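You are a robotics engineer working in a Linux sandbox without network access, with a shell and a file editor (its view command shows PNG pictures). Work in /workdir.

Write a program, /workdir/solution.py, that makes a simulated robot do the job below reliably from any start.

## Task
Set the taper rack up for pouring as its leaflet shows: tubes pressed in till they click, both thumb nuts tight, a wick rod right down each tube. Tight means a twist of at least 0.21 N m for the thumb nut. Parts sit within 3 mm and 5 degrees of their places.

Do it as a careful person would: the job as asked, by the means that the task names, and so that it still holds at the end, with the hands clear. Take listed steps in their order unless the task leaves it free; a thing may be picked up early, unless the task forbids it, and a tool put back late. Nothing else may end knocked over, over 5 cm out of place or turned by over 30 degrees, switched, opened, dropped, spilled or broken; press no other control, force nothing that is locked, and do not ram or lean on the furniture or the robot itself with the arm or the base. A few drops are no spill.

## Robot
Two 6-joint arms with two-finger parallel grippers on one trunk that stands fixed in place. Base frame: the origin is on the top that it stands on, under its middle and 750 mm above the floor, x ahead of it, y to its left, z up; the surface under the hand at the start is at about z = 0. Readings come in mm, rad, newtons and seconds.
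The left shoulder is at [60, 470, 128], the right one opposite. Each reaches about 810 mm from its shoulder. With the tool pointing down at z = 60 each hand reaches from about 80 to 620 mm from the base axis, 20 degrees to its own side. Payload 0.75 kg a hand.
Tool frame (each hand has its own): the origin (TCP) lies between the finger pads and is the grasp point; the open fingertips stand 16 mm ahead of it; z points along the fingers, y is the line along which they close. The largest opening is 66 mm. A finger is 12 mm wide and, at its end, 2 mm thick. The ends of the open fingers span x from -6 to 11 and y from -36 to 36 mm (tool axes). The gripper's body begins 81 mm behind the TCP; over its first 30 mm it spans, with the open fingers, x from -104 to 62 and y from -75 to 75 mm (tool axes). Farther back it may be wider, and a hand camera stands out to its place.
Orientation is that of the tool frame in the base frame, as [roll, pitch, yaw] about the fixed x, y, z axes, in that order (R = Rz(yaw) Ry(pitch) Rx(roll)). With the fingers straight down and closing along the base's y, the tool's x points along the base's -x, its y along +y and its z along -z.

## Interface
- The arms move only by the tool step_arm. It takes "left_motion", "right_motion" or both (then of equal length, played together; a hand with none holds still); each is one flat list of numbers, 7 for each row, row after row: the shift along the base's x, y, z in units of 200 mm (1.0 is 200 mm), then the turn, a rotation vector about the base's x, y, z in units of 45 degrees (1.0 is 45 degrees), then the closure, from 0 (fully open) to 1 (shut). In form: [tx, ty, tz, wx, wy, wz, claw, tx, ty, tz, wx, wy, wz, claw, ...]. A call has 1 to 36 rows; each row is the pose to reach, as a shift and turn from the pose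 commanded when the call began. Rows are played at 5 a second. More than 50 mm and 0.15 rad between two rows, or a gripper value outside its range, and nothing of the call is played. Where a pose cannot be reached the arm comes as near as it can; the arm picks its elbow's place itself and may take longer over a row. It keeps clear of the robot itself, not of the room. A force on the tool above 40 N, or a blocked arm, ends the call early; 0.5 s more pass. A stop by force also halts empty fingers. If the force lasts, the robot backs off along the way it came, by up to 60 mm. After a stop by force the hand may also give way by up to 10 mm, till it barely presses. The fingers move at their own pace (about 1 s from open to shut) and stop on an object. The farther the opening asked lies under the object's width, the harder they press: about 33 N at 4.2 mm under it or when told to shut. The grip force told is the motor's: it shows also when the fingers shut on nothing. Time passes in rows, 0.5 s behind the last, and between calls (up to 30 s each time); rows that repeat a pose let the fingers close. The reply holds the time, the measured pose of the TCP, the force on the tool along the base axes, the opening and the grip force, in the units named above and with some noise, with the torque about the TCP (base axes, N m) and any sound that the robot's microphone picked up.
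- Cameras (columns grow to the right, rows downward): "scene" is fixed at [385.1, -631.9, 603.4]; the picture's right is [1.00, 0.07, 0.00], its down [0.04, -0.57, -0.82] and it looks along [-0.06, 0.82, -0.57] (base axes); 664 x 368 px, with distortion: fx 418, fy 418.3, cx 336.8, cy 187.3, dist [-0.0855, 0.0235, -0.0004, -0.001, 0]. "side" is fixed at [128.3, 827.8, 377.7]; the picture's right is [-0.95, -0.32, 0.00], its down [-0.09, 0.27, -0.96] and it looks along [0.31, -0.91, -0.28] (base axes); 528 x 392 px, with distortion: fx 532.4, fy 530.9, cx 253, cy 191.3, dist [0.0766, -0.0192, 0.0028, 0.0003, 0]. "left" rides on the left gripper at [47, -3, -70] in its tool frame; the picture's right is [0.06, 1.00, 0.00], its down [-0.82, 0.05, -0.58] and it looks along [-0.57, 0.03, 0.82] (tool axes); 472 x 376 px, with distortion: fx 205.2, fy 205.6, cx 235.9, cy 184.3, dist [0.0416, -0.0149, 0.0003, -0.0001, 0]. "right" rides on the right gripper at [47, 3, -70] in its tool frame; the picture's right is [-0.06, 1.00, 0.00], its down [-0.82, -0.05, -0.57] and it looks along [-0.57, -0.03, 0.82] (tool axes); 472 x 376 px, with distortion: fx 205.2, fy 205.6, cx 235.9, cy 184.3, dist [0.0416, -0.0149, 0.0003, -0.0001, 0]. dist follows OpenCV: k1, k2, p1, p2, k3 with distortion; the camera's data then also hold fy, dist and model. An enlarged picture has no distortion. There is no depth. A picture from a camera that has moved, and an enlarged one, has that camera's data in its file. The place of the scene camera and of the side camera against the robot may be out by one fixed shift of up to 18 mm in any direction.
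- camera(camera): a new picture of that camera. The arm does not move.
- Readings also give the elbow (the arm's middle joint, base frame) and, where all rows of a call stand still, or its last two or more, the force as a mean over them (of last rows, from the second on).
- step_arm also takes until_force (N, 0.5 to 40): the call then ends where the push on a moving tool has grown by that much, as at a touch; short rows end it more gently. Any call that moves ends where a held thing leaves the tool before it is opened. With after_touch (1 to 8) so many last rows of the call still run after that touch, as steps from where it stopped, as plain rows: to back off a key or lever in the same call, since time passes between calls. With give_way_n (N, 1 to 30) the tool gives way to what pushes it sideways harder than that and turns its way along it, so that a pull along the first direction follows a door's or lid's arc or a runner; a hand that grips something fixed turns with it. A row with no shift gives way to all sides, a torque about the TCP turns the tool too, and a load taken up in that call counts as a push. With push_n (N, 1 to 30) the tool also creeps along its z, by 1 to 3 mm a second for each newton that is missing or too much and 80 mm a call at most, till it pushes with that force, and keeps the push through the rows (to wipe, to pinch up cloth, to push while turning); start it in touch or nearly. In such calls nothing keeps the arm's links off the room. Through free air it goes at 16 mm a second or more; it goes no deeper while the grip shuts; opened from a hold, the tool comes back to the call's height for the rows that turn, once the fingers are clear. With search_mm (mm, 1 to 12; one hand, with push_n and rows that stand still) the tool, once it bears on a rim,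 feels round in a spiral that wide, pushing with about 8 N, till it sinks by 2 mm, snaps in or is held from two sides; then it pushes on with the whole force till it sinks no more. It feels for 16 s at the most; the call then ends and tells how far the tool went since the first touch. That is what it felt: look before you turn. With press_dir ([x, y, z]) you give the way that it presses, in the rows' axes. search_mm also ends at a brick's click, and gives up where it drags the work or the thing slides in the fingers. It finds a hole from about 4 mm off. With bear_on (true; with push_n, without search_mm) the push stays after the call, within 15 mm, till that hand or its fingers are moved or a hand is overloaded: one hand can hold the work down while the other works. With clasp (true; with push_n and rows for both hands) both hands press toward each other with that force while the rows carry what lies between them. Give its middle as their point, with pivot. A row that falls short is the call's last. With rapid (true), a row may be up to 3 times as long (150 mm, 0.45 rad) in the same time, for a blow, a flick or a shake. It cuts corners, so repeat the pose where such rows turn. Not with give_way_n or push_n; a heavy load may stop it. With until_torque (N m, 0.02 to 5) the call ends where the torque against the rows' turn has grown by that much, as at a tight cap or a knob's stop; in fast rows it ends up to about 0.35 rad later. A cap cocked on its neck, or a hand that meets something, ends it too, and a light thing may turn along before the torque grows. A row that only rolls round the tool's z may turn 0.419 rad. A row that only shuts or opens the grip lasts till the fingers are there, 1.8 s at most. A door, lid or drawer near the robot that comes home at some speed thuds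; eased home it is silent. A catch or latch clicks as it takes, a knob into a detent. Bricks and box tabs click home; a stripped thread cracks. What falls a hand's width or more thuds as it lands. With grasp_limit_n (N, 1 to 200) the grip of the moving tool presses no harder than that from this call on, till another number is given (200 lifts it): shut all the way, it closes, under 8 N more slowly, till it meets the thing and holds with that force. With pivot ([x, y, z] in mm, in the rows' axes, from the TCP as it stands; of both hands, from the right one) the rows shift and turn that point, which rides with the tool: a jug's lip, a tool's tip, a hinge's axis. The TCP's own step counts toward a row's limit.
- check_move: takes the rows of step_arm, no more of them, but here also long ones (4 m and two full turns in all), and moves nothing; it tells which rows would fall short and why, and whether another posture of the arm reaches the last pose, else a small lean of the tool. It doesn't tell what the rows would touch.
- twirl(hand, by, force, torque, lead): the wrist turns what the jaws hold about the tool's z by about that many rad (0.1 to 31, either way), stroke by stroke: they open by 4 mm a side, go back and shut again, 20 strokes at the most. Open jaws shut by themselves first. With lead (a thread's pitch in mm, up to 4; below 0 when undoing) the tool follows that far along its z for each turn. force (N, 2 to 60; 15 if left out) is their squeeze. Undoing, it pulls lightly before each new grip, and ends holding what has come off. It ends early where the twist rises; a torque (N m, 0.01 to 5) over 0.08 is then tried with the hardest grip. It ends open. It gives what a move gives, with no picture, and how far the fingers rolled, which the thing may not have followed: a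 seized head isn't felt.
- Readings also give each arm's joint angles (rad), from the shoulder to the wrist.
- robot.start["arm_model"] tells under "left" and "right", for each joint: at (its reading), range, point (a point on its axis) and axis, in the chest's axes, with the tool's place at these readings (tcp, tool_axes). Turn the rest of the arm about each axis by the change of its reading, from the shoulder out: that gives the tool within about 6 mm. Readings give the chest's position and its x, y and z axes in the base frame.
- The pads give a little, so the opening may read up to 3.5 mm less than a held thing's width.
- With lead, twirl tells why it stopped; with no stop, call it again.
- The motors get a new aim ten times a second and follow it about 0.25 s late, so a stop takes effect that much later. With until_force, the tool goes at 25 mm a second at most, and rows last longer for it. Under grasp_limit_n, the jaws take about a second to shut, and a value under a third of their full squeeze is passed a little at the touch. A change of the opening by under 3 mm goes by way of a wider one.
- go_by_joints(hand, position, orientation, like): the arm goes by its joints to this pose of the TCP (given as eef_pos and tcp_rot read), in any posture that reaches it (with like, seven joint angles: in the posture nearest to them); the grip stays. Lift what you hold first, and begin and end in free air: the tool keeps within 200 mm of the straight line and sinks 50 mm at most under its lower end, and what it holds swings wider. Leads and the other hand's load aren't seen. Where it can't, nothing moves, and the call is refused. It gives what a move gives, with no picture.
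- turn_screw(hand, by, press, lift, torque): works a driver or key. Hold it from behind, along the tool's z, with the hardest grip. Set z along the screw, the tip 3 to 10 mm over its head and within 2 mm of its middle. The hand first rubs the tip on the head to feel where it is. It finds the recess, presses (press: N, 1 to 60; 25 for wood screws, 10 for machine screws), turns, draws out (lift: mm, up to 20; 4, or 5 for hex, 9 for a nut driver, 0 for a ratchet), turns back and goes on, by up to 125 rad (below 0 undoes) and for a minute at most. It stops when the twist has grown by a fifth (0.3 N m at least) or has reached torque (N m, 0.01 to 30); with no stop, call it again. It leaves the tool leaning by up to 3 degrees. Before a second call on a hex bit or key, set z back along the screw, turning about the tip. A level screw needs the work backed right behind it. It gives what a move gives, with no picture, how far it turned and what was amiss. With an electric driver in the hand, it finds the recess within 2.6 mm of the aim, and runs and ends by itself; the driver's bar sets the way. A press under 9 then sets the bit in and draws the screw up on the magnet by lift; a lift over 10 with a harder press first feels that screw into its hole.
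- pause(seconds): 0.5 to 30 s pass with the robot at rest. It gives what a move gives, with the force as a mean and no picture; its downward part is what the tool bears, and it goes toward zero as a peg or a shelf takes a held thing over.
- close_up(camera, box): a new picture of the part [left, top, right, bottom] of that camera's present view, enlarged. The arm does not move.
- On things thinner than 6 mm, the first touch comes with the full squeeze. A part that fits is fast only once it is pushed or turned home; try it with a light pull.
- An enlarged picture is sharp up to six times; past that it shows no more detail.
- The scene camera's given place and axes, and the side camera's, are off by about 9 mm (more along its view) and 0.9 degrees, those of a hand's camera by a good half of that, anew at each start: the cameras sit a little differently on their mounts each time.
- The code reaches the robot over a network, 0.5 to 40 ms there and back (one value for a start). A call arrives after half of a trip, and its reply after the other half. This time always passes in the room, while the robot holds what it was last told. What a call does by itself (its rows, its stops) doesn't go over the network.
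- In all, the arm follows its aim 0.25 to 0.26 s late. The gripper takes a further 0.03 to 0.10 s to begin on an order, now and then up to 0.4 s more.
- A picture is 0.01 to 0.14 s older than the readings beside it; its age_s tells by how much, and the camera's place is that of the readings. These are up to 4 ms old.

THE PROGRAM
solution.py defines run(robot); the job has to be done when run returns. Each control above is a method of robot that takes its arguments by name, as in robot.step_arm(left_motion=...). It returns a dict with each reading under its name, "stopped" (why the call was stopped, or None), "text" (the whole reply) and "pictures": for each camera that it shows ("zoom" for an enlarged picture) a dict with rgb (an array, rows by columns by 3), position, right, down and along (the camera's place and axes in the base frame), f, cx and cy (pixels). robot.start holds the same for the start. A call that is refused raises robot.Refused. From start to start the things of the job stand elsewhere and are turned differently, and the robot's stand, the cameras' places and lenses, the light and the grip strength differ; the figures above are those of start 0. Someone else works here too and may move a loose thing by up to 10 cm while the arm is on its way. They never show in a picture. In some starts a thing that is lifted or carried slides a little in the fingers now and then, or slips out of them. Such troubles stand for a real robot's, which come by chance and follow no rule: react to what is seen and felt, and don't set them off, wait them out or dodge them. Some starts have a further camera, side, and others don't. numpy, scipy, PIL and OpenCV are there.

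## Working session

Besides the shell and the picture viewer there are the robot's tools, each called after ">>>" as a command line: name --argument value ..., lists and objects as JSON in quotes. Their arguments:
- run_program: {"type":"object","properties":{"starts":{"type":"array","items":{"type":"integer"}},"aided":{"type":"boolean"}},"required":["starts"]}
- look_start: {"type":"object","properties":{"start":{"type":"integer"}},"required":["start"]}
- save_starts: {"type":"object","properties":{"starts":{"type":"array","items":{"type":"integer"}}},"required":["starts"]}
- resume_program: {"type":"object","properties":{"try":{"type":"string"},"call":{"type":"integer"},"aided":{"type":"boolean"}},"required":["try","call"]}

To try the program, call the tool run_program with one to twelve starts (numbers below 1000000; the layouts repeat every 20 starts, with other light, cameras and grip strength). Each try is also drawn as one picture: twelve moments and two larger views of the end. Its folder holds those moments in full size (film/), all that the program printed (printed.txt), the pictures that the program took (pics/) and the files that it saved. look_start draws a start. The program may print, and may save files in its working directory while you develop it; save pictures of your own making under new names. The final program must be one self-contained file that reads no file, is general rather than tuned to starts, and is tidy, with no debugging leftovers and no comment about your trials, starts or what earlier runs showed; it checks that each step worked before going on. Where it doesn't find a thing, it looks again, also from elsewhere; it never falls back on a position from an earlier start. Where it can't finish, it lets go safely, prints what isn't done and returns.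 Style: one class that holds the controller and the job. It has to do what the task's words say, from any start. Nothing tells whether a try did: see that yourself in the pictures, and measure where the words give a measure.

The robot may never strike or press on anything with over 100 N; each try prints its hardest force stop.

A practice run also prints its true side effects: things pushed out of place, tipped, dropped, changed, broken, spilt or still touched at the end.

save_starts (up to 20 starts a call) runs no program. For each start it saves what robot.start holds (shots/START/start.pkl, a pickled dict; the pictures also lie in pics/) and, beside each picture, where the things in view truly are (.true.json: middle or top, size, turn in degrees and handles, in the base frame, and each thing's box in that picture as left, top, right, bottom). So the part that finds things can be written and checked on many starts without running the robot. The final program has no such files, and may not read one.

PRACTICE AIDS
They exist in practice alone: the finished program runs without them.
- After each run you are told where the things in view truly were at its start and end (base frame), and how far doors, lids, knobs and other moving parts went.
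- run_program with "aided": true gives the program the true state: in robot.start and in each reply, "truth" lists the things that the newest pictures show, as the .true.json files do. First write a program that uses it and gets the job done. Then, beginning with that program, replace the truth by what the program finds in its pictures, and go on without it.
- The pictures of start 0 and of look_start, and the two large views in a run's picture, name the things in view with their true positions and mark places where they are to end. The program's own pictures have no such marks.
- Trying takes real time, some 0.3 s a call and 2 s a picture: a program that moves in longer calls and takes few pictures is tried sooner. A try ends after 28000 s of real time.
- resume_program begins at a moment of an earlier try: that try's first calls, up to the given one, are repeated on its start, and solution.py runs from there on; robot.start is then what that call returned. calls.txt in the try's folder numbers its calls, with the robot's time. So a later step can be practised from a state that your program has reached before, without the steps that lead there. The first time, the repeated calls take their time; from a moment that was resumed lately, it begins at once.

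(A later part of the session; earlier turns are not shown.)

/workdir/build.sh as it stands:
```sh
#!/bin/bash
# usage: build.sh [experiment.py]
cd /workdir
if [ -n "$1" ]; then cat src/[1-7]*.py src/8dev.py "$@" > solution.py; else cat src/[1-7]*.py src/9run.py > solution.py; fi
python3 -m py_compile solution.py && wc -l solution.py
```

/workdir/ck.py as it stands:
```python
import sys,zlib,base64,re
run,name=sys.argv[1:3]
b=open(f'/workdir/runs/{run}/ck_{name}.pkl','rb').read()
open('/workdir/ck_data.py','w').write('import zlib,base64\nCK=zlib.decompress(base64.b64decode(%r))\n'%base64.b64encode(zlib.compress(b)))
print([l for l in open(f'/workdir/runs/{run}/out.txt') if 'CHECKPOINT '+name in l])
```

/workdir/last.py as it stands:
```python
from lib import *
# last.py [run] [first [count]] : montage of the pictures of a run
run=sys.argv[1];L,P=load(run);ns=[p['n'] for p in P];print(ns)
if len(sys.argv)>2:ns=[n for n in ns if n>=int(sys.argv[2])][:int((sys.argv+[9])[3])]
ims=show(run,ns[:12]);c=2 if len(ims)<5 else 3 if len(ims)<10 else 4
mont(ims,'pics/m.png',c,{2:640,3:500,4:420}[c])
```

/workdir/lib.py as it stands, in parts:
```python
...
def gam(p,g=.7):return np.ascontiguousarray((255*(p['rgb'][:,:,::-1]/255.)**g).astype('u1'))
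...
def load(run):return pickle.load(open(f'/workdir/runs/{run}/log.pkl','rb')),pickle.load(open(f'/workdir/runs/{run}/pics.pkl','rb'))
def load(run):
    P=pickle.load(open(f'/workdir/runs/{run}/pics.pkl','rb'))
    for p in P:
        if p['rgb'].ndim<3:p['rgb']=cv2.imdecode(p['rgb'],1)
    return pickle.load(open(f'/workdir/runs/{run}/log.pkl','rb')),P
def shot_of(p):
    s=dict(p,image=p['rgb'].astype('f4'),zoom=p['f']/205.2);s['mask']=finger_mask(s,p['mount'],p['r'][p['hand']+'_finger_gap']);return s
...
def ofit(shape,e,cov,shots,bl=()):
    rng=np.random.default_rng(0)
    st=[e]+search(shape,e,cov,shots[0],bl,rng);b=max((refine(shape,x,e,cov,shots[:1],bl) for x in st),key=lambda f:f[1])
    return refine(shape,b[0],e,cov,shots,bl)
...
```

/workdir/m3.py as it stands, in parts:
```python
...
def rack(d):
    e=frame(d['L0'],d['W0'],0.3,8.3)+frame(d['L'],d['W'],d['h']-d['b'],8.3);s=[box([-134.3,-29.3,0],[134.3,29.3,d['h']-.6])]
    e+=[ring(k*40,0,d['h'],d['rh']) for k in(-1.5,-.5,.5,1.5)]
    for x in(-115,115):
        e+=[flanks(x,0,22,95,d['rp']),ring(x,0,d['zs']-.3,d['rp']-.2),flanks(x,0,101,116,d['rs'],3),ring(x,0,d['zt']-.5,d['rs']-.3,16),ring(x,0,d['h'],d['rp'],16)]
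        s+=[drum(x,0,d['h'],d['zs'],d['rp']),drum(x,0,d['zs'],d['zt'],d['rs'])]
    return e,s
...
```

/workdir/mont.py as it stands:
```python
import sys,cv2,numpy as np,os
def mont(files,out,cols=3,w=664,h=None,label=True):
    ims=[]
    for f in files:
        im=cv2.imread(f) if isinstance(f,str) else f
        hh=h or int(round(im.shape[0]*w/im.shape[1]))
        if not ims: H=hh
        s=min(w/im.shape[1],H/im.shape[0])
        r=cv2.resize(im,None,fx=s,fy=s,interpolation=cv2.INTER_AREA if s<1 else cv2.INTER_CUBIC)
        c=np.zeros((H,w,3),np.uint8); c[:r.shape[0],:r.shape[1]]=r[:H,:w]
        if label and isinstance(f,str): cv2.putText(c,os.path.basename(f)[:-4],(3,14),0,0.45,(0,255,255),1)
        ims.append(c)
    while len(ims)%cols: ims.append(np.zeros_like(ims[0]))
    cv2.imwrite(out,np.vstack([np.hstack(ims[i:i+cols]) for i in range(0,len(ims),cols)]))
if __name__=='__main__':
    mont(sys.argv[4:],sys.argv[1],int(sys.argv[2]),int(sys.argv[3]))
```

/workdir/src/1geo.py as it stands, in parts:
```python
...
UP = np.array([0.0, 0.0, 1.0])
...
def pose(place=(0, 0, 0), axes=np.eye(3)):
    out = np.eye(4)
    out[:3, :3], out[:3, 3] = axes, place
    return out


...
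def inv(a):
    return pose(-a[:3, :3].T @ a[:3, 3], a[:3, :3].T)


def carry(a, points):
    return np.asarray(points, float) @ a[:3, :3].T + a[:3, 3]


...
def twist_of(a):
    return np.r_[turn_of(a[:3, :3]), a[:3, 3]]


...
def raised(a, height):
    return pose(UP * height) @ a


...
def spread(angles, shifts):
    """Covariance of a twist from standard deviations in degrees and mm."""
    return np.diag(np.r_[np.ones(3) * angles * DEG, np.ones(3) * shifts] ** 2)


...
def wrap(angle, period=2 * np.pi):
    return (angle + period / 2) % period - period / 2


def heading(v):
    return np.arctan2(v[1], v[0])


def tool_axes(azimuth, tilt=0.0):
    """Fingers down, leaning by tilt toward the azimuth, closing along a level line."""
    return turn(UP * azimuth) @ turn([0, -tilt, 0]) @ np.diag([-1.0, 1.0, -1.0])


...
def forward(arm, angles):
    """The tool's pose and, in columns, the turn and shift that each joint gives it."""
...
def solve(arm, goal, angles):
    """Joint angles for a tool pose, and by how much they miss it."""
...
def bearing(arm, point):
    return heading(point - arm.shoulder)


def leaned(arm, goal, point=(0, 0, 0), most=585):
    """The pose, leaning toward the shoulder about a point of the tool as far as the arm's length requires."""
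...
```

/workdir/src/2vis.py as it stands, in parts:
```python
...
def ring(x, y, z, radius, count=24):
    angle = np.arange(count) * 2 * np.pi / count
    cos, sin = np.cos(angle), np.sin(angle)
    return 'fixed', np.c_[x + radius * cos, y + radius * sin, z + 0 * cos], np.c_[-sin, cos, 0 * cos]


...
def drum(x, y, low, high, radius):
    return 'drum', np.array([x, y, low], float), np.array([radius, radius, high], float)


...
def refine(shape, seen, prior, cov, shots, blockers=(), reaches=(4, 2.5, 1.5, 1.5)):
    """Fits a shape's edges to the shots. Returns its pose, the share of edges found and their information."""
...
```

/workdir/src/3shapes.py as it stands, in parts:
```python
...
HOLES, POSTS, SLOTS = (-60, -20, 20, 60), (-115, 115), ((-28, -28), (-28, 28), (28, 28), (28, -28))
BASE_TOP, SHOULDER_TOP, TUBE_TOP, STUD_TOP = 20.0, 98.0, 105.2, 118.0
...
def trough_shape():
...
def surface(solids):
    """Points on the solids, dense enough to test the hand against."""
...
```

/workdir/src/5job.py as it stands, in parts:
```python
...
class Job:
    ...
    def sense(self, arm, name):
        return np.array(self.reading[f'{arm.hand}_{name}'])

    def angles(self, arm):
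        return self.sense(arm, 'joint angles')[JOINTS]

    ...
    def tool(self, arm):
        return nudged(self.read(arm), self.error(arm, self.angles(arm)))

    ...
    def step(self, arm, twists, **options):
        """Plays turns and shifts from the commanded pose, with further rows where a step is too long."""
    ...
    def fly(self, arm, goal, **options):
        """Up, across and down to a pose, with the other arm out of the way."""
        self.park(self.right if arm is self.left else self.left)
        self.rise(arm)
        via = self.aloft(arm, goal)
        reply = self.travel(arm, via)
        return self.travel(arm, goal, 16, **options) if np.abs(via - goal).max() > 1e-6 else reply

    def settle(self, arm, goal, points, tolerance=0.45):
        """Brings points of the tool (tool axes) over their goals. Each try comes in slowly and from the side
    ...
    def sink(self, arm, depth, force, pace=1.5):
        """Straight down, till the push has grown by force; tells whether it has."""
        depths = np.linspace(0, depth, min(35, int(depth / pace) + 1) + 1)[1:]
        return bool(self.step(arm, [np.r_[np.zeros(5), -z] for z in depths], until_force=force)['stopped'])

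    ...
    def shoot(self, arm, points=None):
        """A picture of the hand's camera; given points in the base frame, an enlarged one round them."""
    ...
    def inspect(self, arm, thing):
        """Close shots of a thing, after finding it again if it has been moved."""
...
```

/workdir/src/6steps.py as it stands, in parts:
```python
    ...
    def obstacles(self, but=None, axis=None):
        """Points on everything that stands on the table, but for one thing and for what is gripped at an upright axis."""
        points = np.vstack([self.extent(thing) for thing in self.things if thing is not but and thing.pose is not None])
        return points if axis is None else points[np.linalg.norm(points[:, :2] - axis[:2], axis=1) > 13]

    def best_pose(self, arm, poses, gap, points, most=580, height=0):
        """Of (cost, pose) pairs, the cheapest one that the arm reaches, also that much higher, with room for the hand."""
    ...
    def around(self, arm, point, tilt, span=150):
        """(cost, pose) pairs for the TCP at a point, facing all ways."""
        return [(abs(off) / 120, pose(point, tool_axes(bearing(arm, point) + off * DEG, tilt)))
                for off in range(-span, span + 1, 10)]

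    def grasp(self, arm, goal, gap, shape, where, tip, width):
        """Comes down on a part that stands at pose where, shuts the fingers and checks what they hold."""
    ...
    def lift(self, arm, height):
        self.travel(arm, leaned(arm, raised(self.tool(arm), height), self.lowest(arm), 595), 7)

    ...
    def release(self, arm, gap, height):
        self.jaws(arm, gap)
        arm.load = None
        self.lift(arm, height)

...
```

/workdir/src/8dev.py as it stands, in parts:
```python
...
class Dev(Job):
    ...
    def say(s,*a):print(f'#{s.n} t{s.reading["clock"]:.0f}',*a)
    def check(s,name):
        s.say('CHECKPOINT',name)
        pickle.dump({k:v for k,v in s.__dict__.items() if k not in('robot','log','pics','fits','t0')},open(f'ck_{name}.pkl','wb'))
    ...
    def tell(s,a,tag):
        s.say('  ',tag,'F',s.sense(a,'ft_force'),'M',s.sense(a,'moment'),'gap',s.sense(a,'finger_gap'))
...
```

```bash
cd /workdir; export OMP_NUM_THREADS=1 OPENBLAS_NUM_THREADS=1; python3 - <<'E'
from lib import *
import os
for r in sorted(os.listdir('runs')):
    if not os.path.exists(f'runs/{r}/log.pkl'):continue
    try:L=pickle.load(open(f'runs/{r}/log.pkl','rb'))
    except Exception as e:continue
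    h=[(l.get('n'),l['name'],l['r']['heard']) for l in L if isinstance(l,dict) and l['r'].get('heard')]
    if any('pop' in x[2] for x in h):print(r,h)
L,P=load('011_start16');print([l['r']['text'] for l in L if l['n']==167][0][:900])
ims=[]
for st in(4,16,2,7):
    L,P=load(f'011_start{st}');F=pickle.load(open(f'runs/011_start{st}/fits.pkl','rb'))
    f=[f for f in F if f['who']=='check_load'][-1];p=P[-3];s=shot_of(p)
    g=refine(trough_shape(),f['seen'],f['seen'],spread((.5,3,.5),(2,.5,2)),[s]);print(st,g[1],twist_of(inv(f['seen'])@g[0])*[57,57,57,1,1,1])
    for x in HOLES:
        e=g[0]@pose((x,0,7.2));t=ofit(([ring(0,0,0,8.5,36),ring(0,0,-.5,10.8,36)],[]),e,spread(.01,(1,1,.3)),[s]);print('  ',x,round(t[1],2),(inv(g[0])@t[0])[:3,3],end='')
    print();ims.append(cv2.resize(gam(p)[:300,150:330],None,fx=3,fy=3,interpolation=cv2.INTER_CUBIC))
mont(ims,'pics/m.png',4,400)
E
```

```text
006_start4 [(47, 'step_arm', 'snap'), (106, 'step_arm', 'snap'), (115, 'step_arm', 'pop'), (148, 'step_arm', 'snap'), (161, 'step_arm', 'pop'), (169, 'step_arm', 'snap'), (170, 'step_arm', 'pop'), (197, 'step_arm', 'snap'), (211, 'step_arm', 'pop')]
009_start4 [(185, 'step_arm', 'pop, pop')]
011_start16 [(61, 'step_arm', 'snap'), (87, 'step_arm', 'snap'), (111, 'step_arm', 'snap'), (131, 'step_arm', 'snap'), (167, 'step_arm', 'pop, pop, pop')]
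011_start4 [(49, 'step_arm', 'snap'), (73, 'step_arm', 'snap'), (94, 'step_arm', 'snap'), (115, 'step_arm', 'snap'), (154, 'step_arm', 'pop, pop, pop')]
clock: 312.1
left_eef_pos: [349.8, 158.9, 120.0]
left_tcp_rot: [-3.079, 0.039, 1.852]
left_ft_force: [-0.7, -0.6, 0.3]
left_moment: [0.05, 0.04, -0.01]
left_finger_gap: 49.7
left_gripper_force: 31.0
left_joint angles: [0.787, 0.265, 0.0, 1.585, 0.077, 1.29, -0.525]
left_elbow: [157.2, 374.2, 402.1]
right_eef_pos: [295.5, -398.6, 289.4]
right_tcp_rot: [-3.131, 0.047, -2.794]
right_ft_force: [-0.6, -0.4, 0.2]
right_moment: [0.03, -0.02, 0.02]
right_finger_gap: 66.1
right_gripper_force: 0.0
right_joint angles: [0.302, -0.384, 0.0, 1.751, -0.007, 1.728, -0.049]
right_elbow: [6.3, -486.6, 426.9]
left joints allow a turn about the tool's z of: [2.443, -3.491]
chest position: [0.1, -0.0, 128.0]
chest axes: [[1.0, 0.0, 0.0], [0.0, 1.0, 0.0], [0.0, 0.0, 1.0]]
heard: pop, pop, pop
4 0.8050744519545996 [-0.22  0.05  0.11  0.28  0.06  0.03]
   -60 0.72 [-59.98  -0.01   7.17]   -20 0.67 [-20.58  -0.34   7.16]   20 0.72 [19.31 -0.4   7.18]   60 0.8 [59.08 -0.46  7.21]
16 0.7445812398315589 [-0.15 -0.04  0.03  0.15 -0.01 -0.02]
   -60 0.59 [-60.31  -0.34   7.22]   -20 0.59 [-20.26  -0.67   7.15]   20 0.57 [19.63 -0.5   6.98]   60 0.52 [59.82 -0.47  7.19]
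2 0.7369985701512198 [-0.08 -0.06 -0.01 -0.02 -0.05 -0.22]
   -60 0.78 [-59.96   0.63   7.14]   -20 0.76 [-20.05   0.4    7.19]   20 0.72 [19.79  0.14  7.11]   60 0.78 [60.26 -0.06  7.19]
7 0.7003397795195987 [-0.06  0.04  0.1   0.09  0.02  0.01]
   -60 0.54 [-60.13   0.28   7.25]   -20 0.69 [-20.24  -0.67   7.14]   20 0.72 [19.63 -0.92  7.1 ]   60 0.55 [57.97  0.07  7.24]
```

View /workdir/pics/m.png

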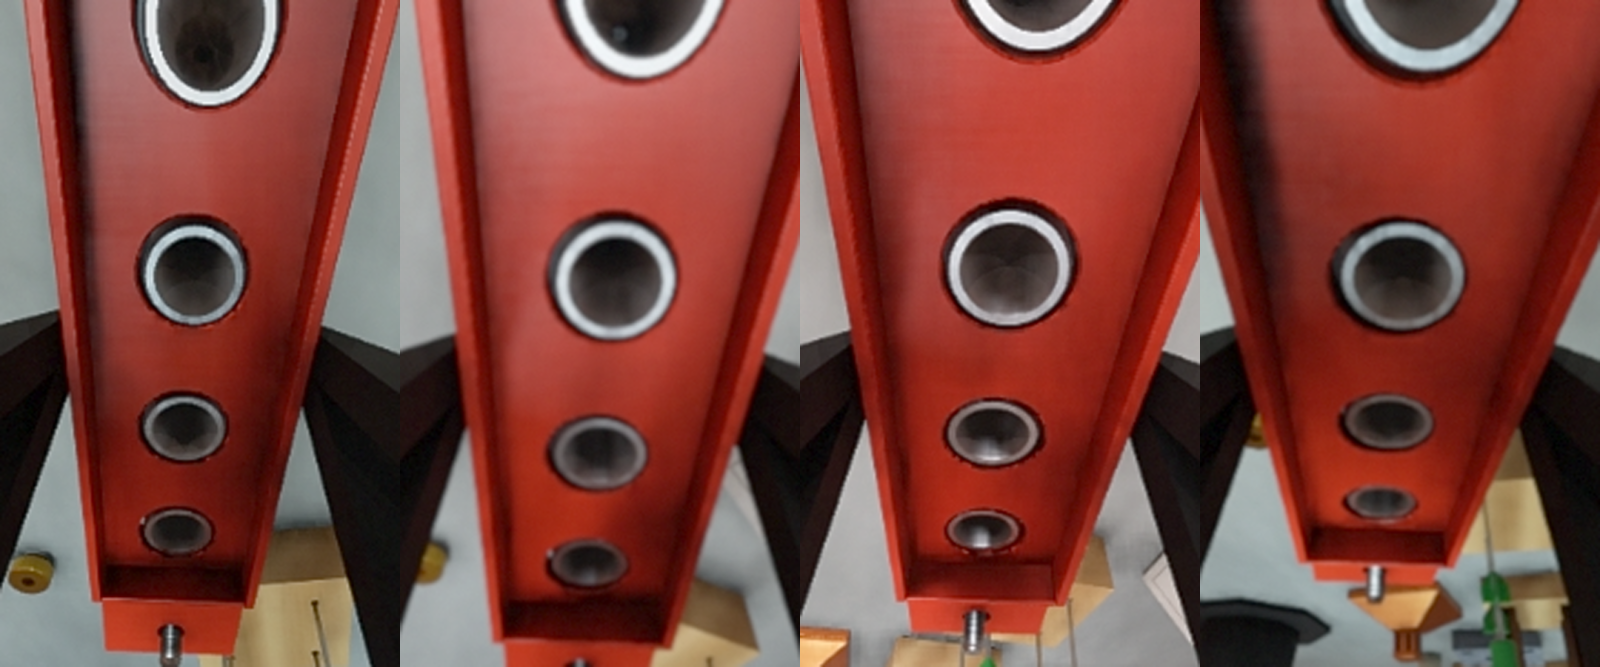

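```bash
cd /workdir; export OMP_NUM_THREADS=1 OPENBLAS_NUM_THREADS=1
cat > x_a.py <<'E'
def experiment(s):
    a=s.left
    for x in HOLES[::-1]:
        top=carry(s.rack.pose,(x,0,TUBE_TOP));tip=np.array([3.,0,16])
        g=s.best_pose(a,[(c,p@pose(-tip)) for c,p in s.around(a,top,0,60)],13,s.obstacles()-20*UP,most=600)[1]
        a.claw=1-13/66;s.fly(a,leaned(a,raised(g,20),tip));s.settle(a,raised(g,4),tip,.6)
        for f in(10,8):
            s.sink(a,14 if f==10 else 5,f,.8);s.tell(a,'tip %s'%carry(inv(s.rack.pose)@s.tool(a),tip))
        s.shoot(a,carry(pose(top),surface([drum(0,0,-10,10,20)])))
        s.lift(a,20)
    s.check('pressed')
E
python3 ck.py 011_start4 trough; ./build.sh ck_data.py x_a.py
```

```text
['#160 t291 CHECKPOINT trough\n']
1137 solution.py
```

>>> resume_program --try "011_start4" --call 160

```text
start 4: the program ran to its end; ended at 348 s after 35 calls; force stops 0; side effects: none; picture: runs/012_start4/film.png
truly, at the start (base frame, mm): rack base middle [395.0, 77.0, 59.0], turned -99.0 degrees; wick rod middle [453.0, -184.0, 71.0], turned 94.0 degrees; wick rod middle [449.0, -129.0, 71.0], turned 94.0 degrees; wick rod middle [395.0, -130.0, 71.0], turned 94.0 degrees; wick rod middle [397.0, -187.0, 71.0], turned 94.0 degrees; pouring trough middle [186.0, 133.0, 10.0], turned -160.0 degrees; mould tube middle [433.0, 270.0, 59.0], turned 98.0 degrees; mould tube middle [425.0, 325.0, 59.0], turned 98.0 degrees; mould tube middle [369.0, 318.0, 59.0], turned 98.0 degrees; mould tube middle [377.0, 262.0, 59.0], turned 98.0 degrees; thumb nut middle [176.0, 245.0, 8.0], turned 85.0 degrees; thumb nut middle [269.0, -126.0, 8.0], turned -3.0 degrees; tube block middle [401.0, 294.0, 11.0], turned -82.0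 degrees; rod block middle [424.0, -157.0, 20.0], turned -86.0 degrees; taper rack leaflet middle [612.0, -32.0, 133.0], turned -92.0 degrees; lantern post middle [410.0, -380.0, 69.0], turned -90.0 degrees
truly, at the end (base frame, mm): rack base middle [395.0, 77.0, 59.0], turned -99.0 degrees; wick rod middle [453.0, -184.0, 71.0], turned 94.0 degrees; wick rod middle [449.0, -129.0, 71.0], turned 94.0 degrees; wick rod middle [395.0, -130.0, 71.0], turned 94.0 degrees; wick rod middle [397.0, -187.0, 71.0], turned 94.0 degrees; pouring trough middle [395.0, 76.0, 108.0], turned -99.0 degrees; mould tube middle [405.0, 136.0, 57.0], turned 51.0 degrees; mould tube middle [398.0, 96.0, 57.0], turned 51.0 degrees; mould tube middle [386.0, 17.0, 57.0], turned 68.0 degrees; mould tube middle [392.0, 57.0, 57.0], turned 70.0 degrees; thumb nut middle [176.0, 245.0, 8.0], turned 85.0 degrees; thumb nut middle [269.0, -126.0, 8.0], turned -3.0 degrees; rod block middle [424.0, -157.0, 20.0], turned -86.0 degrees; taper rack leaflet middle [612.0, -32.0, 133.0], turned -92.0 degrees; lantern post middle [410.0, -380.0, 69.0], turned -90.0 degrees; lantern post middle [410.0, -440.0, 69.0], turned -90.0 degrees
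resumed 160 290.8 291.3
ok wall 104
```

```bash
cd /workdir; export OMP_NUM_THREADS=1 OPENBLAS_NUM_THREADS=1; cut -c1-200 runs/012_start4/out.txt; python3 last.py 012_start4 0 4
```

```text
#163 t297   settle 1 [-0.15  0.3  -0.39] stretch 513 tilt 0
#164 t300    step_arm STOP stopped in row 11 (left hand): until_force HEARD None
#164 t300    tip [ 60.91   1.95 105.97] F [-2.4  2.7 -1.3] M [-0.06 -0.07 -0.01] gap 13.2
#165 t302    tip [ 60.44   1.66 105.35] F [-0.5 -0.2  1.2] M [ 0.09  0.06 -0.01] gap 13.2
#167 t303   lift 20 [-0.29 -0.26 -0.18  1.24 -1.02 21.73] gap 13.3 grip 0.1 F [ 0.3 -0.4 -2.6]
#173 t313   settle 3 [0.64 0.29 0.11] stretch 536 tilt 0
#174 t315    step_arm STOP stopped in row 10 (left hand): until_force HEARD snap
#174 t315    tip [ 21.01   1.48 107.02] F [-3.5  4.2 -1.5] M [-0.06 -0.05  0.02] gap 13.3
#175 t317    tip [ 19.95   1.   105.57] F [-0.7 -0.2  1. ] M [0.09 0.07 0.02] gap 13.3
#177 t319   lift 20 [-0.11 -0.13 -0.02  1.03 -0.77 24.18] gap 13.3 grip 0.0 F [ 2.3 -2.  -1.8]
#182 t327   settle 2 [-0.24  0.03  0.11] stretch 560 tilt 0
#183 t329    step_arm STOP stopped in row 10 (left hand): until_force HEARD None
#183 t329    tip [-19.47   1.2  106.98] F [-3.3  5.4 -1.2] M [-0.1  -0.06  0.04] gap 13.3
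#184 t331    tip [-20.1    0.24 105.7 ] F [ 0.3 -2.   1.4] M [ 0.04  0.06 -0.01] gap 13.3
#186 t333   lift 20 [ 0.1   0.08  0.06 -0.09  0.61 19.54] gap 13.3 grip 0.1 F [-4.1  4.9 -2.9]
#191 t341   settle 2 [-0.5  -0.33  0.62] stretch 586 tilt 0
#192 t345    tip [-61.1    0.64 105.81] F [ 4.3 -4.3  5.7] M [ 0.17  0.09 -0.03] gap 13.2
#193 t347    tip [-61.2    0.92 105.67] F [ 3.5 -4.8  8.5] M [ 0.18  0.13 -0.03] gap 12.9
#195 t348   lift 20 [ 1.35  1.   -0.33 -1.05  0.68  2.42] gap 13.2 grip 0.1 F [-4.6  7.5 -2.6]
#195 t348 CHECKPOINT pressed
[166, 176, 185, 194]
```

```bash
cd /workdir; export OMP_NUM_THREADS=1 OPENBLAS_NUM_THREADS=1
cat > x_a.py <<'E'
def experiment(s):
    a=s.left
    for x in (95,-20):
        top=carry(s.rack.pose,(x,0,106));tip=np.array([3.,0,16])
        g=s.best_pose(a,[(c,p@pose(-tip)) for c,p in s.around(a,top,0,60)],13,s.obstacles()-20*UP,most=600)[1]
        a.claw=1-13/66;s.fly(a,leaned(a,raised(g,20),tip));s.settle(a,raised(g,4),tip,.6)
        q0=s.angles(a);tot=0
        for d in [2.5]*12+[-5]*7:
            s.step(a,[np.r_[0,0,0,0,0,-d*k] for k in(.5,1,1,1)]);tot+=d
            J=forward(a,s.angles(a))[1];tau=J[:3].T@s.sense(a,'moment')+J[3:].T@s.sense(a,'ft_force')/1000
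            s.say(tot,carry(inv(s.rack.pose)@s.tool(a),tip),'F',s.sense(a,'ft_force'),'tau',tau,'dq',(s.angles(a)-q0)*1000)
        s.say('dq/dz',np.linalg.solve(J,np.r_[0,0,0,0,0,-1])*1000)
        s.lift(a,20)
E
python3 ck.py 012_start4 pressed; ./build.sh ck_data.py x_a.py
```

```text
['#195 t348 CHECKPOINT pressed\n']
1139 solution.py
```

>>> resume_program --try "012_start4" --call 195

```text
start 4: the program ran to its end; ended at 419 s after 50 calls; force stops 0; side effects: none; picture: runs/013_start4/film.png
truly, at the start (base frame, mm): rack base middle [395.0, 77.0, 59.0], turned -99.0 degrees; wick rod middle [453.0, -184.0, 71.0], turned 94.0 degrees; wick rod middle [449.0, -129.0, 71.0], turned 94.0 degrees; wick rod middle [395.0, -130.0, 71.0], turned 94.0 degrees; wick rod middle [397.0, -187.0, 71.0], turned 94.0 degrees; pouring trough middle [186.0, 133.0, 10.0], turned -160.0 degrees; mould tube middle [433.0, 270.0, 59.0], turned 98.0 degrees; mould tube middle [425.0, 325.0, 59.0], turned 98.0 degrees; mould tube middle [369.0, 318.0, 59.0], turned 98.0 degrees; mould tube middle [377.0, 262.0, 59.0], turned 98.0 degrees; thumb nut middle [176.0, 245.0, 8.0], turned 85.0 degrees; thumb nut middle [269.0, -126.0, 8.0], turned -3.0 degrees; tube block middle [401.0, 294.0, 11.0], turned -82.0 degrees; rod block middle [424.0, -157.0, 20.0], turned -86.0 degrees; taper rack leaflet middle [612.0, -32.0, 133.0], turned -92.0 degrees; lantern post middle [410.0, -380.0, 69.0], turned -90.0 degrees
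truly, at the end (base frame, mm): rack base middle [395.0, 77.0, 59.0], turned -99.0 degrees; wick rod middle [453.0, -184.0, 71.0], turned 94.0 degrees; wick rod middle [449.0, -129.0, 71.0], turned 94.0 degrees; wick rod middle [395.0, -130.0, 71.0], turned 94.0 degrees; wick rod middle [397.0, -187.0, 71.0], turned 94.0 degrees; pouring trough middle [395.0, 77.0, 108.0], turned -99.0 degrees; mould tube middle [405.0, 136.0, 57.0], turned 52.0 degrees; mould tube middle [398.0, 97.0, 57.0], turned 51.0 degrees; mould tube middle [386.0, 17.0, 57.0], turned 68.0 degrees; mould tube middle [392.0, 57.0, 57.0], turned 69.0 degrees; thumb nut middle [176.0, 245.0, 8.0], turned 85.0 degrees; thumb nut middle [269.0, -126.0, 8.0], turned -3.0 degrees; taper rack leaflet middle [612.0, -32.0, 133.0], turned -92.0 degrees; lantern post middle [410.0, -380.0, 69.0], turned -90.0 degrees; rod block middle [424.0, -157.0, 20.0], turned -86.0 degrees; lantern post middle [410.0, -440.0, 69.0], turned -90.0 degrees
resumed 195 348.5 348.1
ok wall 166
```

```bash
cd /workdir; cut -c1-200 runs/013_start4/out.txt | sed 's/  */ /g; s/^#[0-9]* t[0-9]*//'
```

```text
 settle 2 [0.18 0.37 1.15] stretch 496 tilt 0
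 2.5 [ 95.01 -0.35 108.15] F [ 1.4 -0.4 0.6] tau [-0.3 -0.2 -0.45 -0.1 -0.2 0.01] dq [ 0. 4. 5. 0. -9. 0.]
 5.0 [ 94.95 -0.51 106.36] F [0.6 0.1 1.3] tau [-0.21 -0.52 -0.41 -0.05 -0.01 -0. ] dq [ 0. 6. 7. 0. -12. 0.]
 7.5 [ 94.9 -0.55 105.92] F [ 0.3 -0.3 10.1] tau [ 0.01 -4.49 -2.98 0.2 0.01 0.02] dq [ 0. 4. 12. 0. -18. 0.]
 10.0 [ 94.89 -0.57 105.83] F [-0.2 1.1 13.2] tau [-0.31 -5.89 -3.54 0.13 0.27 0.01] dq [ 0. 4. 14. 0. -19. 0.]
 12.5 [ 94.29 -1.21 105.94] F [-1.3 2.2 16. ] tau [-0.33 -7.12 -3.93 0.07 0.6 -0.02] dq [ 0. 2. 16. 0. -26. -4.]
 15.0 [ 94.24 -1.19 105.86] F [-3. 2.2 17.8] tau [ 0.14 -7.92 -4.11 0.31 0.86 0.05] dq [ 0. -1. 21. 0. -35. -4.]
 17.5 [ 94.18 -1.22 105.83] F [-3.3 4.2 20.7] tau [-0.39 -9.22 -4.56 0.06 1.16 -0.03] dq [ 0. -3. 25. 0. -39. -4.]
 20.0 [ 94.16 -1.37 105.67] F [-5.4 4.7 24.7] tau [ -0.02 -10.97 -5.2 0.25 1.57 0.07] dq [ 0. -7. 28. 0. -44. -2.]
 22.5 [ 94.02 -1.3 105.68] F [-5.1 4.9 27.7] tau [ -0.11 -12.36 -6.14 0.23 1.5 0. ] dq [ 0. -7. 32. 0. -47. -2.]
 25.0 [ 93.96 -1.4 105.6 ] F [-6. 4.7 30.1] tau [ 0.23 -13.42 -6.69 0.4 1.61 0.02] dq [ 2. -10. 35. 0. -53. -2.]
 27.5 [ 93.92 -1.43 105.57] F [-6.7 6.2 33.9] tau [ -0.08 -15.15 -7.44 0.29 1.86 0.02] dq [ 2. -12. 39. 0. -58. -2.]
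 step_arm STOP None HEARD pop
 30.0 [ 93.89 -1.45 105.55] F [-7.2 6.5 35.7] tau [ -0.03 -15.92 -7.79 0.32 1.99 0.02] dq [ 2. -14. 42. 0. -61. -2.]
 25.0 [ 93.88 -1.45 105.64] F [-6. 5.3 28.1] tau [ 0.05 -12.62 -6.13 0.23 1.55 -0.03] dq [ 2. -15. 42. 0. -61. -2.]
 20.0 [ 93.9 -1.43 105.74] F [-4.7 4.9 19.4] tau [-0.27 -8.78 -3.98 0.07 1.24 0.02] dq [ 2. -14. 40. 0. -60. 0.]
 15.0 [ 94.01 -1.36 105.87] F [-3.2 2.8 14.9] tau [ 0.03 -6.86 -3.39 0.13 0.69 -0.02] dq [ 2. -8. 32. -2. -49. 0.]
 10.0 [ 94. -1.31 106.04] F [-1.3 0.4 8.9] tau [ 0.3 -4.1 -2.36 0.25 0.17 -0.03] dq [ 2. -5. 25. -2. -39. 0.]
 5.0 [ 94.93 -0.21 105.94] F [-1.3 1. 4.4] tau [ 0.03 -2.17 -1.03 0.14 0.15 0.02] dq [ 2. 2. 16. -2. -21. 3.]
 0.0 [ 95.91 2.31 106.24] F [-4. 2.8 -1.1] tau [0.23 0.43 1.52 0.08 0.89 0.02] dq [ 2. 4. 12. -2. -6. 5.]
 -5.0 [ 96.01 2.09 109.98] F [-2.6 3.1 -1.3] tau [-0.32 0.52 1.35 -0.11 0.73 0.04] dq [ 2. 4. -2. -2. 12. 5.]
 dq/dz [-0. 0.7 2.32 0.05 -3.01 -0.2 ]
 lift 20 [-0.57 -0.57 0.05 1.37 -1.8 25.75] gap 13.6 grip 0.0 F [ 0.1 -0.3 -2.4]
 settle 2 [ 0.65 -0.1 0.98] stretch 560 tilt 0
 2.5 [-20.28 -0.78 108.79] F [ 0.4 -0.8 1.3] tau [ 0.12 -0.6 -0.49 -0.01 -0.1 -0.03] dq [ 0. 4. 3. 0. -5. 0.]
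 5.0 [-20.2 -0.3 105.13] F [ 0.8 -0.8 0.7] tau [-0.07 -0.3 -0.38 -0.03 -0.16 0. ] dq [ 0. 4. 14. 0. -14. 0.]
 7.5 [-20.29 -0.42 104.89] F [ 0.8 -0.2 8.2] tau [-0.26 -4.23 -2.53 -0.02 -0.06 -0. ] dq [ 0. 4. 14. 1. -16. -2.]
 10.0 [-20.47 -0.51 104.81] F [ 0.1 -0.8 13.3] tau [ 0.19 -6.84 -4.02 0.22 -0.03 0.05] dq [ 0. -1. 23. 1. -26. -2.]
 12.5 [-20.43 -0.42 104.78] F [ 0.7 0.4 14.1] tau [-0.42 -7.26 -4.16 -0.02 0.06 0.01] dq [ 0. -5. 31. 1. -33. -2.]
 15.0 [-20.58 -0.48 104.72] F [-0.3 1.1 15.4] tau [-0.21 -7.95 -4.33 -0.01 0.27 -0.02] dq [ 0. -8. 35. 1. -39. -2.]
 17.5 [-20.61 -0.49 104.8 ] F [-1.2 1.8 16. ] tau [-0.1 -8.19 -4.2 0.06 0.56 0.03] dq [ 0. -10. 40. 1. -44. -2.]
 20.0 [-20.67 -0.55 104.65] F [-1.8 2.1 17.8] tau [ 0.07 -9.16 -4.65 0.17 0.64 0.02] dq [ 0. -14. 45. 1. -49. -4.]
 22.5 [-20.69 -0.56 104.75] F [-2.7 3.5 19.9] tau [ -0.04 -10.23 -4.92 0.11 0.96 0.05] dq [ 0. -15. 51. 1. -54. -4.]
 25.0 [-20.82 -0.61 104.61] F [-3.6 3.5 22.4] tau [ 0.35 -11.5 -5.52 0.33 1.1 0.04] dq [ 0. -17. 54. 1. -58. -4.]
 27.5 [-20.86 -0.64 104.55] F [-3.9 4.9 24.2] tau [ 0.05 -12.42 -5.79 0.16 1.35 0. ] dq [ 0. -21. 57. 1. -63. -6.]
 30.0 [-20.9 -0.66 104.55] F [-4.3 6.4 27.8] tau [ -0.24 -14.27 -6.56 0.11 1.62 -0.02] dq [ 0. -22. 63. 1. -68. -6.]
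 25.0 [-20.82 -0.55 104.63] F [-5.8 8.1 18.6] tau [-0.25 -9.68 -3.5 0.03 1.89 0.04] dq [ 0. -24. 63. 1. -68. -6.]
 20.0 [-20.73 -0.6 104.69] F [-4.8 6.7 15.7] tau [-0.24 -8.28 -3.08 0.06 1.48 0.06] dq [ 0. -19. 54. 1. -58. -6.]
 15.0 [-20.63 -0.53 104.79] F [-3.7 4.4 10.4] tau [ 0.12 -5.5 -1.99 0.11 1.03 0. ] dq [ 0. -12. 44. 1. -47. -6.]
 10.0 [-20.59 -0.38 104.82] F [-1.2 3.6 7.3] tau [-0.73 -3.92 -1.56 -0.2 0.57 0.05] dq [ 0. -8. 35. 1. -39. -6.]
 5.0 [-19.81 0.56 105.02] F [-2.1 3.1 0.9] tau [-0.14 -0.56 0.42 -0.03 0.64 0.01] dq [ 0. -1. 23. 1. -19. -6.]
 0.0 [-19.3 1.5 105.77] F [-2.3 4.5 -1.6] tau [-0.5 0.79 1.46 -0.25 0.92 -0.01] dq [ 2. 6. 10. 1. -2. -6.]
 -5.0 [-19.23 1.55 110.96] F [-4.9 4.8 -0.9] tau [ 0.5 0.4 1.62 0.12 1.31 -0. ] dq [ 2. 4. -7. 0. 15. -6.]
 dq/dz [-0. 0.1 3.16 0.01 -3.25 -0.21]
 lift 20 [-0.31 -0.27 0.26 0.65 -1.04 23.95] gap 13.0 grip 0.0 F [-2.8 4.6 -1.7]
```

```bash
cd /workdir; export OMP_NUM_THREADS=1 OPENBLAS_NUM_THREADS=1; python3 - <<'E'
from lib import *
L=pickle.load(open('runs/006_start4/log.pkl','rb'))
for l in L:
    n=l.get('n',0)
    if 144<=n<=175 or 103<=n<=117 or 195<=n<=212:
        r=l['r'];m=l['kw'].get('left_motion')
        if m:print(n,np.array(m[-7:-4])*200,'%.2f'%m[-1],r['left_eef_pos'],r['left_ft_force'],r['left_finger_gap'],r.get('heard') or '','S' if r.get('stopped') else '')
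E
```

```text
103 [ 0.  0. -3.] 1.00 [392.7, 89.4, 103.4] [1.3, -0.3, 1.0] 20.0  
104 [ 0.  0. -3.] 1.00 [392.7, 89.6, 100.0] [-0.6, -0.9, 0.7] 20.0  
105 [ 0.  0. -3.] 1.00 [392.8, 89.4, 96.4] [1.2, -0.4, 1.6] 20.0  
106 [ 0.  0. -3.] 1.00 [392.4, 89.3, 94.7] [0.0, -0.6, 7.1] 20.0 snap 
107 [ 0.  0. -3.] 1.00 [392.5, 89.2, 94.6] [-0.4, -0.7, 11.9] 20.0  
108 [ 0.  0. -3.] 1.00 [392.5, 89.2, 94.5] [-1.0, 2.5, 14.4] 20.0  
109 [ 0.  0. -3.] 1.00 [393.0, 88.9, 93.4] [-2.2, 1.8, 15.5] 20.0  
110 [ 0.  0. -3.] 1.00 [393.1, 88.7, 92.1] [-2.9, 3.2, 15.2] 20.0  
111 [ 0.  0. -3.] 1.00 [393.9, 88.8, 90.4] [-0.8, 2.8, 15.5] 20.0  
112 [ 0.  0. -3.] 1.00 [394.4, 88.5, 88.3] [-1.5, 1.5, 17.6] 20.0  
113 [ 0.  0. -3.] 1.00 [394.4, 88.4, 86.7] [-2.0, 2.0, 17.8] 20.0  
114 [ 0.  0. -3.] 1.00 [394.6, 88.3, 85.5] [-3.4, 2.5, 18.9] 20.0  
115 [ 0.  0. -3.] 1.00 [394.8, 88.3, 83.8] [-4.0, 4.9, 19.8] 20.0 pop 
116 [ 0.  0. -3.] 1.00 [394.9, 88.1, 81.6] [-3.8, 4.4, 20.1] 20.0  
117 [ 0.  0. -3.] 1.00 [394.8, 88.4, 76.5] [-3.0, 4.7, 19.4] 20.0  
144 [  0.02   0.72 -22.07] 1.00 [386.9, 52.8, 120.7] [0.7, -0.1, 0.9] 20.1  
145 [-2.57 -2.28 -7.24] 1.00 [384.4, 50.7, 113.8] [0.5, -1.1, 1.4] 20.1  
146 [ 0.  0. -3.] 1.00 [384.2, 50.4, 111.1] [0.6, -1.0, 1.2] 20.1  
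147 [ 0.  0. -3.] 1.00 [384.3, 50.3, 109.2] [-0.4, 0.6, 4.2] 20.1  
148 [ 0.  0. -3.] 1.00 [384.4, 50.9, 108.1] [-1.6, 2.2, 12.2] 20.1 snap 
149 [ 0.  0. -3.] 1.00 [384.4, 51.0, 108.0] [-2.7, 3.8, 13.2] 20.1  
150 [ 0.  0. -3.] 1.00 [384.5, 51.0, 107.9] [-4.1, 5.1, 15.3] 20.1  
151 [ 0.  0. -3.] 1.00 [384.6, 50.6, 107.6] [-5.2, 6.5, 17.7] 20.1  
152 [ 0.  0. -3.] 1.00 [385.1, 50.4, 106.9] [-4.1, 6.3, 17.9] 20.2  
153 [ 0.  0. -3.] 1.00 [385.5, 50.2, 105.9] [-4.7, 7.3, 18.5] 20.2  
154 [ 0.  0. -3.] 1.00 [385.7, 50.3, 104.9] [-5.5, 7.0, 20.5] 20.2  
155 [ 0.  0. -3.] 1.00 [386.4, 49.9, 103.5] [-5.8, 8.0, 21.0] 20.2  
156 [ 0.  0. -3.] 1.00 [386.8, 49.8, 102.3] [-4.9, 7.4, 20.5] 20.2  
157 [ 0.  0. -3.] 1.00 [387.5, 49.6, 100.5] [-4.2, 6.3, 21.5] 20.2  
158 [ 0.  0. -3.] 1.00 [388.3, 49.6, 98.7] [-4.7, 6.4, 21.5] 20.2  
159 [ 0.  0. -3.] 1.00 [390.0, 48.8, 90.1] [-0.2, 1.6, 19.1] 20.1  
160 [ 0.  0. -3.] 1.00 [390.0, 48.9, 89.0] [-1.2, 3.4, 19.9] 20.1  
161 [ 0.  0. -3.] 1.00 [390.4, 48.5, 87.1] [0.1, 3.0, 18.1] 20.1 pop 
162 [ 0.  0. -3.] 1.00 [391.2, 48.6, 83.3] [0.2, 1.8, 18.9] 20.0  
163 [ 0.  0. -3.] 1.00 [391.5, 48.3, 80.0] [0.3, 1.2, 18.2] 20.0  
164 [ 0.  0. -3.] 1.00 [391.8, 48.1, 75.9] [0.7, 0.0, 17.6] 20.0  
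165 [ 0.  0. -3.] 1.00 [391.9, 48.1, 72.8] [1.0, 0.8, 17.3] 20.0  
166 [ 0.  0. -3.] 1.00 [391.9, 48.1, 70.1] [2.3, -1.3, 17.1] 20.0  
167 [ 0.  0. -3.] 1.00 [392.1, 48.3, 66.3] [2.1, -0.1, 16.7] 20.0  
168 [0. 0. 8.] 1.00 [392.0, 48.4, 66.4] [5.0, -3.9, 7.3] 20.0  
169 [0. 0. 0.] 0.52 [383.4, 47.6, 58.3] [1.0, -1.2, 2.6] 31.8 snap 
170 [ -1.42  -0.46 109.32] 0.52 [379.8, 50.7, 146.1] [-1.2, 0.5, -1.7] 32.0 pop 
171 [0. 0. 0.] 0.00 [379.1, 50.1, 147.9] [0.4, -1.1, -1.4] 66.1  
174 [ 21.96 239.25  55.62] 0.00 [406.5, 286.2, 215.1] [3.0, -2.5, 0.8] 66.1  
195 [ 0.  0. -3.] 1.00 [376.7, 12.7, 98.5] [0.6, -1.0, 0.2] 20.2  
196 [ 0.  0. -3.] 1.00 [377.0, 12.5, 96.4] [-0.4, 0.5, 2.9] 20.2  
197 [ 0.  0. -3.] 1.00 [377.8, 12.2, 95.4] [-0.7, 2.6, 8.0] 20.2 snap 
198 [ 0.  0. -3.] 1.00 [377.8, 12.1, 95.3] [-2.1, 2.8, 12.6] 20.2  
199 [ 0.  0. -3.] 1.00 [377.8, 12.1, 95.2] [-4.4, 4.9, 15.4] 20.2  
200 [ 0.  0. -3.] 1.00 [377.8, 12.2, 95.2] [-5.1, 8.0, 17.4] 20.1  
201 [ 0.  0. -3.] 1.00 [377.8, 12.2, 95.1] [-7.0, 9.9, 19.2] 20.1  
202 [ 0.  0. -3.] 1.00 [378.3, 12.3, 94.7] [-8.3, 11.2, 20.4] 20.1  
203 [ 0.  0. -3.] 1.00 [378.6, 12.2, 93.8] [-7.1, 10.0, 20.4] 20.1  
204 [ 0.  0. -3.] 1.00 [379.5, 11.8, 92.6] [-8.1, 11.0, 19.9] 20.1  
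205 [ 0.  0. -3.] 1.00 [381.6, 10.8, 86.7] [-2.8, 4.9, 17.4] 20.0  
206 [ 0.  0. -3.] 1.00 [382.5, 10.8, 83.5] [-1.8, 2.5, 16.8] 20.0  
207 [ 0.  0. -3.] 1.00 [383.2, 10.3, 80.8] [-1.6, 3.1, 16.7] 20.0  
208 [ 0.  0. -3.] 1.00 [383.5, 10.1, 78.4] [-0.3, 2.1, 16.9] 20.0  
209 [ 0.  0. -3.] 1.00 [383.9, 9.9, 76.4] [0.2, 2.0, 17.0] 20.0  
210 [ 0.  0. -3.] 1.00 [384.3, 9.9, 74.1] [0.5, 0.6, 16.6] 20.0  
211 [ 0.  0. -3.] 1.00 [384.8, 9.8, 71.0] [0.6, 0.4, 16.8] 20.0 pop 
212 [ 0.  0. -3.] 1.00 [385.0, 9.8, 68.6] [-0.2, 0.5, 17.2] 20.0  
```

```bash
cd /workdir; export OMP_NUM_THREADS=1 OPENBLAS_NUM_THREADS=1
cat > x_a.py <<'E'
def experiment(s):
    a=s.left
    def press(x):
        top=carry(s.rack.pose,(x,0,TUBE_TOP));tip=np.array([3.,0,16])
        g=s.best_pose(a,[(c,p@pose(-tip)) for c,p in s.around(a,top,0,60)],13,s.obstacles()-20*UP,most=600)[1]
        a.claw=1-13/66;s.fly(a,leaned(a,raised(g,20),tip));s.settle(a,raised(g,3),tip,.6)
        for d in(6,4,4):
            s.step(a,[np.r_[0,0,0,0,0,-d*k] for k in(.25,.5,.75,1,1)]);s.tell(a,'tip %s'%carry(inv(s.rack.pose)@s.tool(a),tip))
        s.lift(a,25)
    for x in HOLES:press(x)
    s.check('pressed')
    top=carry(s.rack.pose,(0,0,SHOULDER_TOP+19));y=s.rack.pose[:3,1];az=heading(s.rack.pose[:3,0]);az=bearing(a,top)+wrap(az-bearing(a,top),np.pi)
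    g=pose(top,tool_axes(az));s.grasp(a,g,62,trough_shape(),raised(s.rack.pose,98),(0,0,0),49.6)
    for d in [1.]*5+[-1.]*9:
        s.step(a,[np.r_[0,0,0,y*d]]*2);s.tell(a,'tip %s'%carry(inv(s.rack.pose)@s.tool(a),(0,0,0)))
    s.release(a,62,40);s.inspect(a,s.rack)
    for x in HOLES:press(x)
E
python3 ck.py 011_start16 trough; ./build.sh ck_data.py x_a.py
```

```text
['#174 t321 CHECKPOINT trough\n']
1143 solution.py
```

>>> resume_program --try "011_start16" --call 174

```text
start 16: the program ran to its end; ended at 421 s after 55 calls; force stops 7, the hardest at 43 N; side effects: tr tube0 is still touched; picture: runs/014_start16/film.png
truly, at the start (base frame, mm): rack base middle [353.0, 159.0, 59.0], turned -74.0 degrees; wick rod middle [485.0, -101.0, 71.0], turned 79.0 degrees; wick rod middle [496.0, -47.0, 71.0], turned 79.0 degrees; wick rod middle [442.0, -35.0, 71.0], turned 79.0 degrees; wick rod middle [430.0, -90.0, 71.0], turned 79.0 degrees; pouring trough middle [136.0, 171.0, 10.0], turned -120.0 degrees; mould tube middle [399.0, 404.0, 59.0], turned 101.0 degrees; mould tube middle [388.0, 459.0, 59.0], turned 101.0 degrees; mould tube middle [333.0, 449.0, 59.0], turned 101.0 degrees; mould tube middle [344.0, 394.0, 59.0], turned 101.0 degrees; thumb nut middle [213.0, 386.0, 8.0], turned -39.0 degrees; thumb nut middle [313.0, -56.0, 8.0], turned 13.0 degrees; lantern post middle [410.0, -340.0, 69.0], turned -90.0 degrees; lantern base middle [380.0, -510.0, 14.0], turned -90.0 degrees; lantern post middle [470.0, -340.0, 69.0], turned -90.0 degrees; lantern post middle [410.0, -280.0, 69.0], turned -90.0 degrees
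truly, at the end (base frame, mm): rack base middle [353.0, 159.0, 59.0], turned -74.0 degrees; wick rod middle [485.0, -101.0, 71.0], turned 79.0 degrees; wick rod middle [496.0, -47.0, 71.0], turned 79.0 degrees; wick rod middle [442.0, -35.0, 71.0], turned 79.0 degrees; wick rod middle [430.0, -90.0, 71.0], turned 79.0 degrees; pouring trough middle [422.0, 165.0, 17.0], turned -81.0 degrees; mould tube middle [348.0, 179.0, 57.0], turned 75.0 degrees; mould tube middle [337.0, 216.0, 57.0], turned 54.0 degrees; mould tube middle [369.0, 101.0, 57.0], turned 92.0 degrees; mould tube middle [359.0, 139.0, 57.0], turned 63.0 degrees; thumb nut middle [213.0, 386.0, 8.0], turned -39.0 degrees; thumb nut middle [313.0, -56.0, 8.0], turned 13.0 degrees; taper rack leaflet middle [590.0, 253.0, 133.0], turned -102.0 degrees; lantern post middle [410.0, -340.0, 69.0], turned -90.0 degrees; rod block middle [464.0, -68.0, 20.0], turned -101.0 degrees; lantern post middle [410.0, -280.0, 69.0], turned -90.0 degrees
resumed 174 321.6 321.4
RuntimeError('the fingers did not shut on the part') wall 203
```

```bash
cd /workdir; grep -v -E "settle|lift" runs/014_start16/out.txt | cut -c1-200  | sed 's/  */ /g; s/^#[0-9]* t[0-9]*//; s/ M .*//'
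```

```text
 step_arm STOP stopped in row 8 (left hand): the force on the tool passed its limit at 40 N (the readings are from after the stop) HEARD None
 step_arm STOP stopped in row 8 (left hand): the force on the tool passed its limit at 43 N (the readings are from after the stop) HEARD None
 step_arm STOP stopped in row 7 (left hand): the force on the tool passed its limit at 42 N (the readings are from after the stop) HEARD None
 tip [-65.15 2.01 126.38] F [ 0.9 -0.3 10.3]
 tip [-65.28 2. 126.51] F [ 0. 1.1 12.5]
 tip [-65.35 2.01 126.52] F [-0.6 1.4 16.2]
 step_arm STOP stopped in row 8 (left hand): the force on the tool passed its limit at 43 N (the readings are from after the stop) HEARD None
 step_arm STOP stopped in row 8 (left hand): the force on the tool passed its limit at 41 N (the readings are from after the stop) HEARD None
 step_arm STOP stopped in row 8 (left hand): the force on the tool passed its limit at 42 N (the readings are from after the stop) HEARD None
 step_arm STOP stopped in row 8 (left hand): the force on the tool passed its limit at 43 N (the readings are from after the stop) HEARD None
 tip [-22.2 -4.68 126.66] F [-0.8 1.8 7.3]
 tip [-22.82 -4.92 126.67] F [-0.4 1.8 13.5]
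 tip [-23. -4.99 126.71] F [-2.1 2.4 15.9]
 tip [ 19.48 -0.42 105.57] F [-2. 2. 13.8]
 tip [ 19.48 -0.37 105.6 ] F [-3.9 3.7 18.5]
 tip [ 19.36 -0.41 105.62] F [-5.9 5. 22.6]
 tip [ 60.02 -0.1 105.54] F [-3.3 4.2 16.4]
 tip [ 59.97 -0.11 105.56] F [-5.4 5.9 20.7]
 tip [ 59.94 -0.18 105.57] F [-5.2 6.3 24.9]
 CHECKPOINT pressed
 step_arm STOP None HEARD pop
Traceback (most recent call last):
 File "solution.py", line 1122, in run
 try: res=experiment(s) or res
 ~~~~~~~~~~^^^
 File "solution.py", line 1139, in experiment
 g=pose(top,tool_axes(az));s.grasp(a,g,62,trough_shape(),raised(s.rack.pose,98),(0,0,0),49.6)
 ~~~~~~~^^^^^^^^^^^^^^^^^^^^^^^^^^^^^^^^^^^^^^^^^^^^^^^^^^^^^^^^^^^
 File "solution.py", line 1108, in grasp
 Job.grasp(s,arm,goal,*a,**k);s.say(' grasp miss',apart(goal,s.tool(arm))*U6,'held',arm.load.held[:3,3])
 ~~~~~~~~~^^^^^^^^^^^^^^^^^^^
 File "solution.py", line 932, in grasp
 raise RuntimeError('the fingers did not shut on the part')
RuntimeError: the fingers did not shut on the part
```

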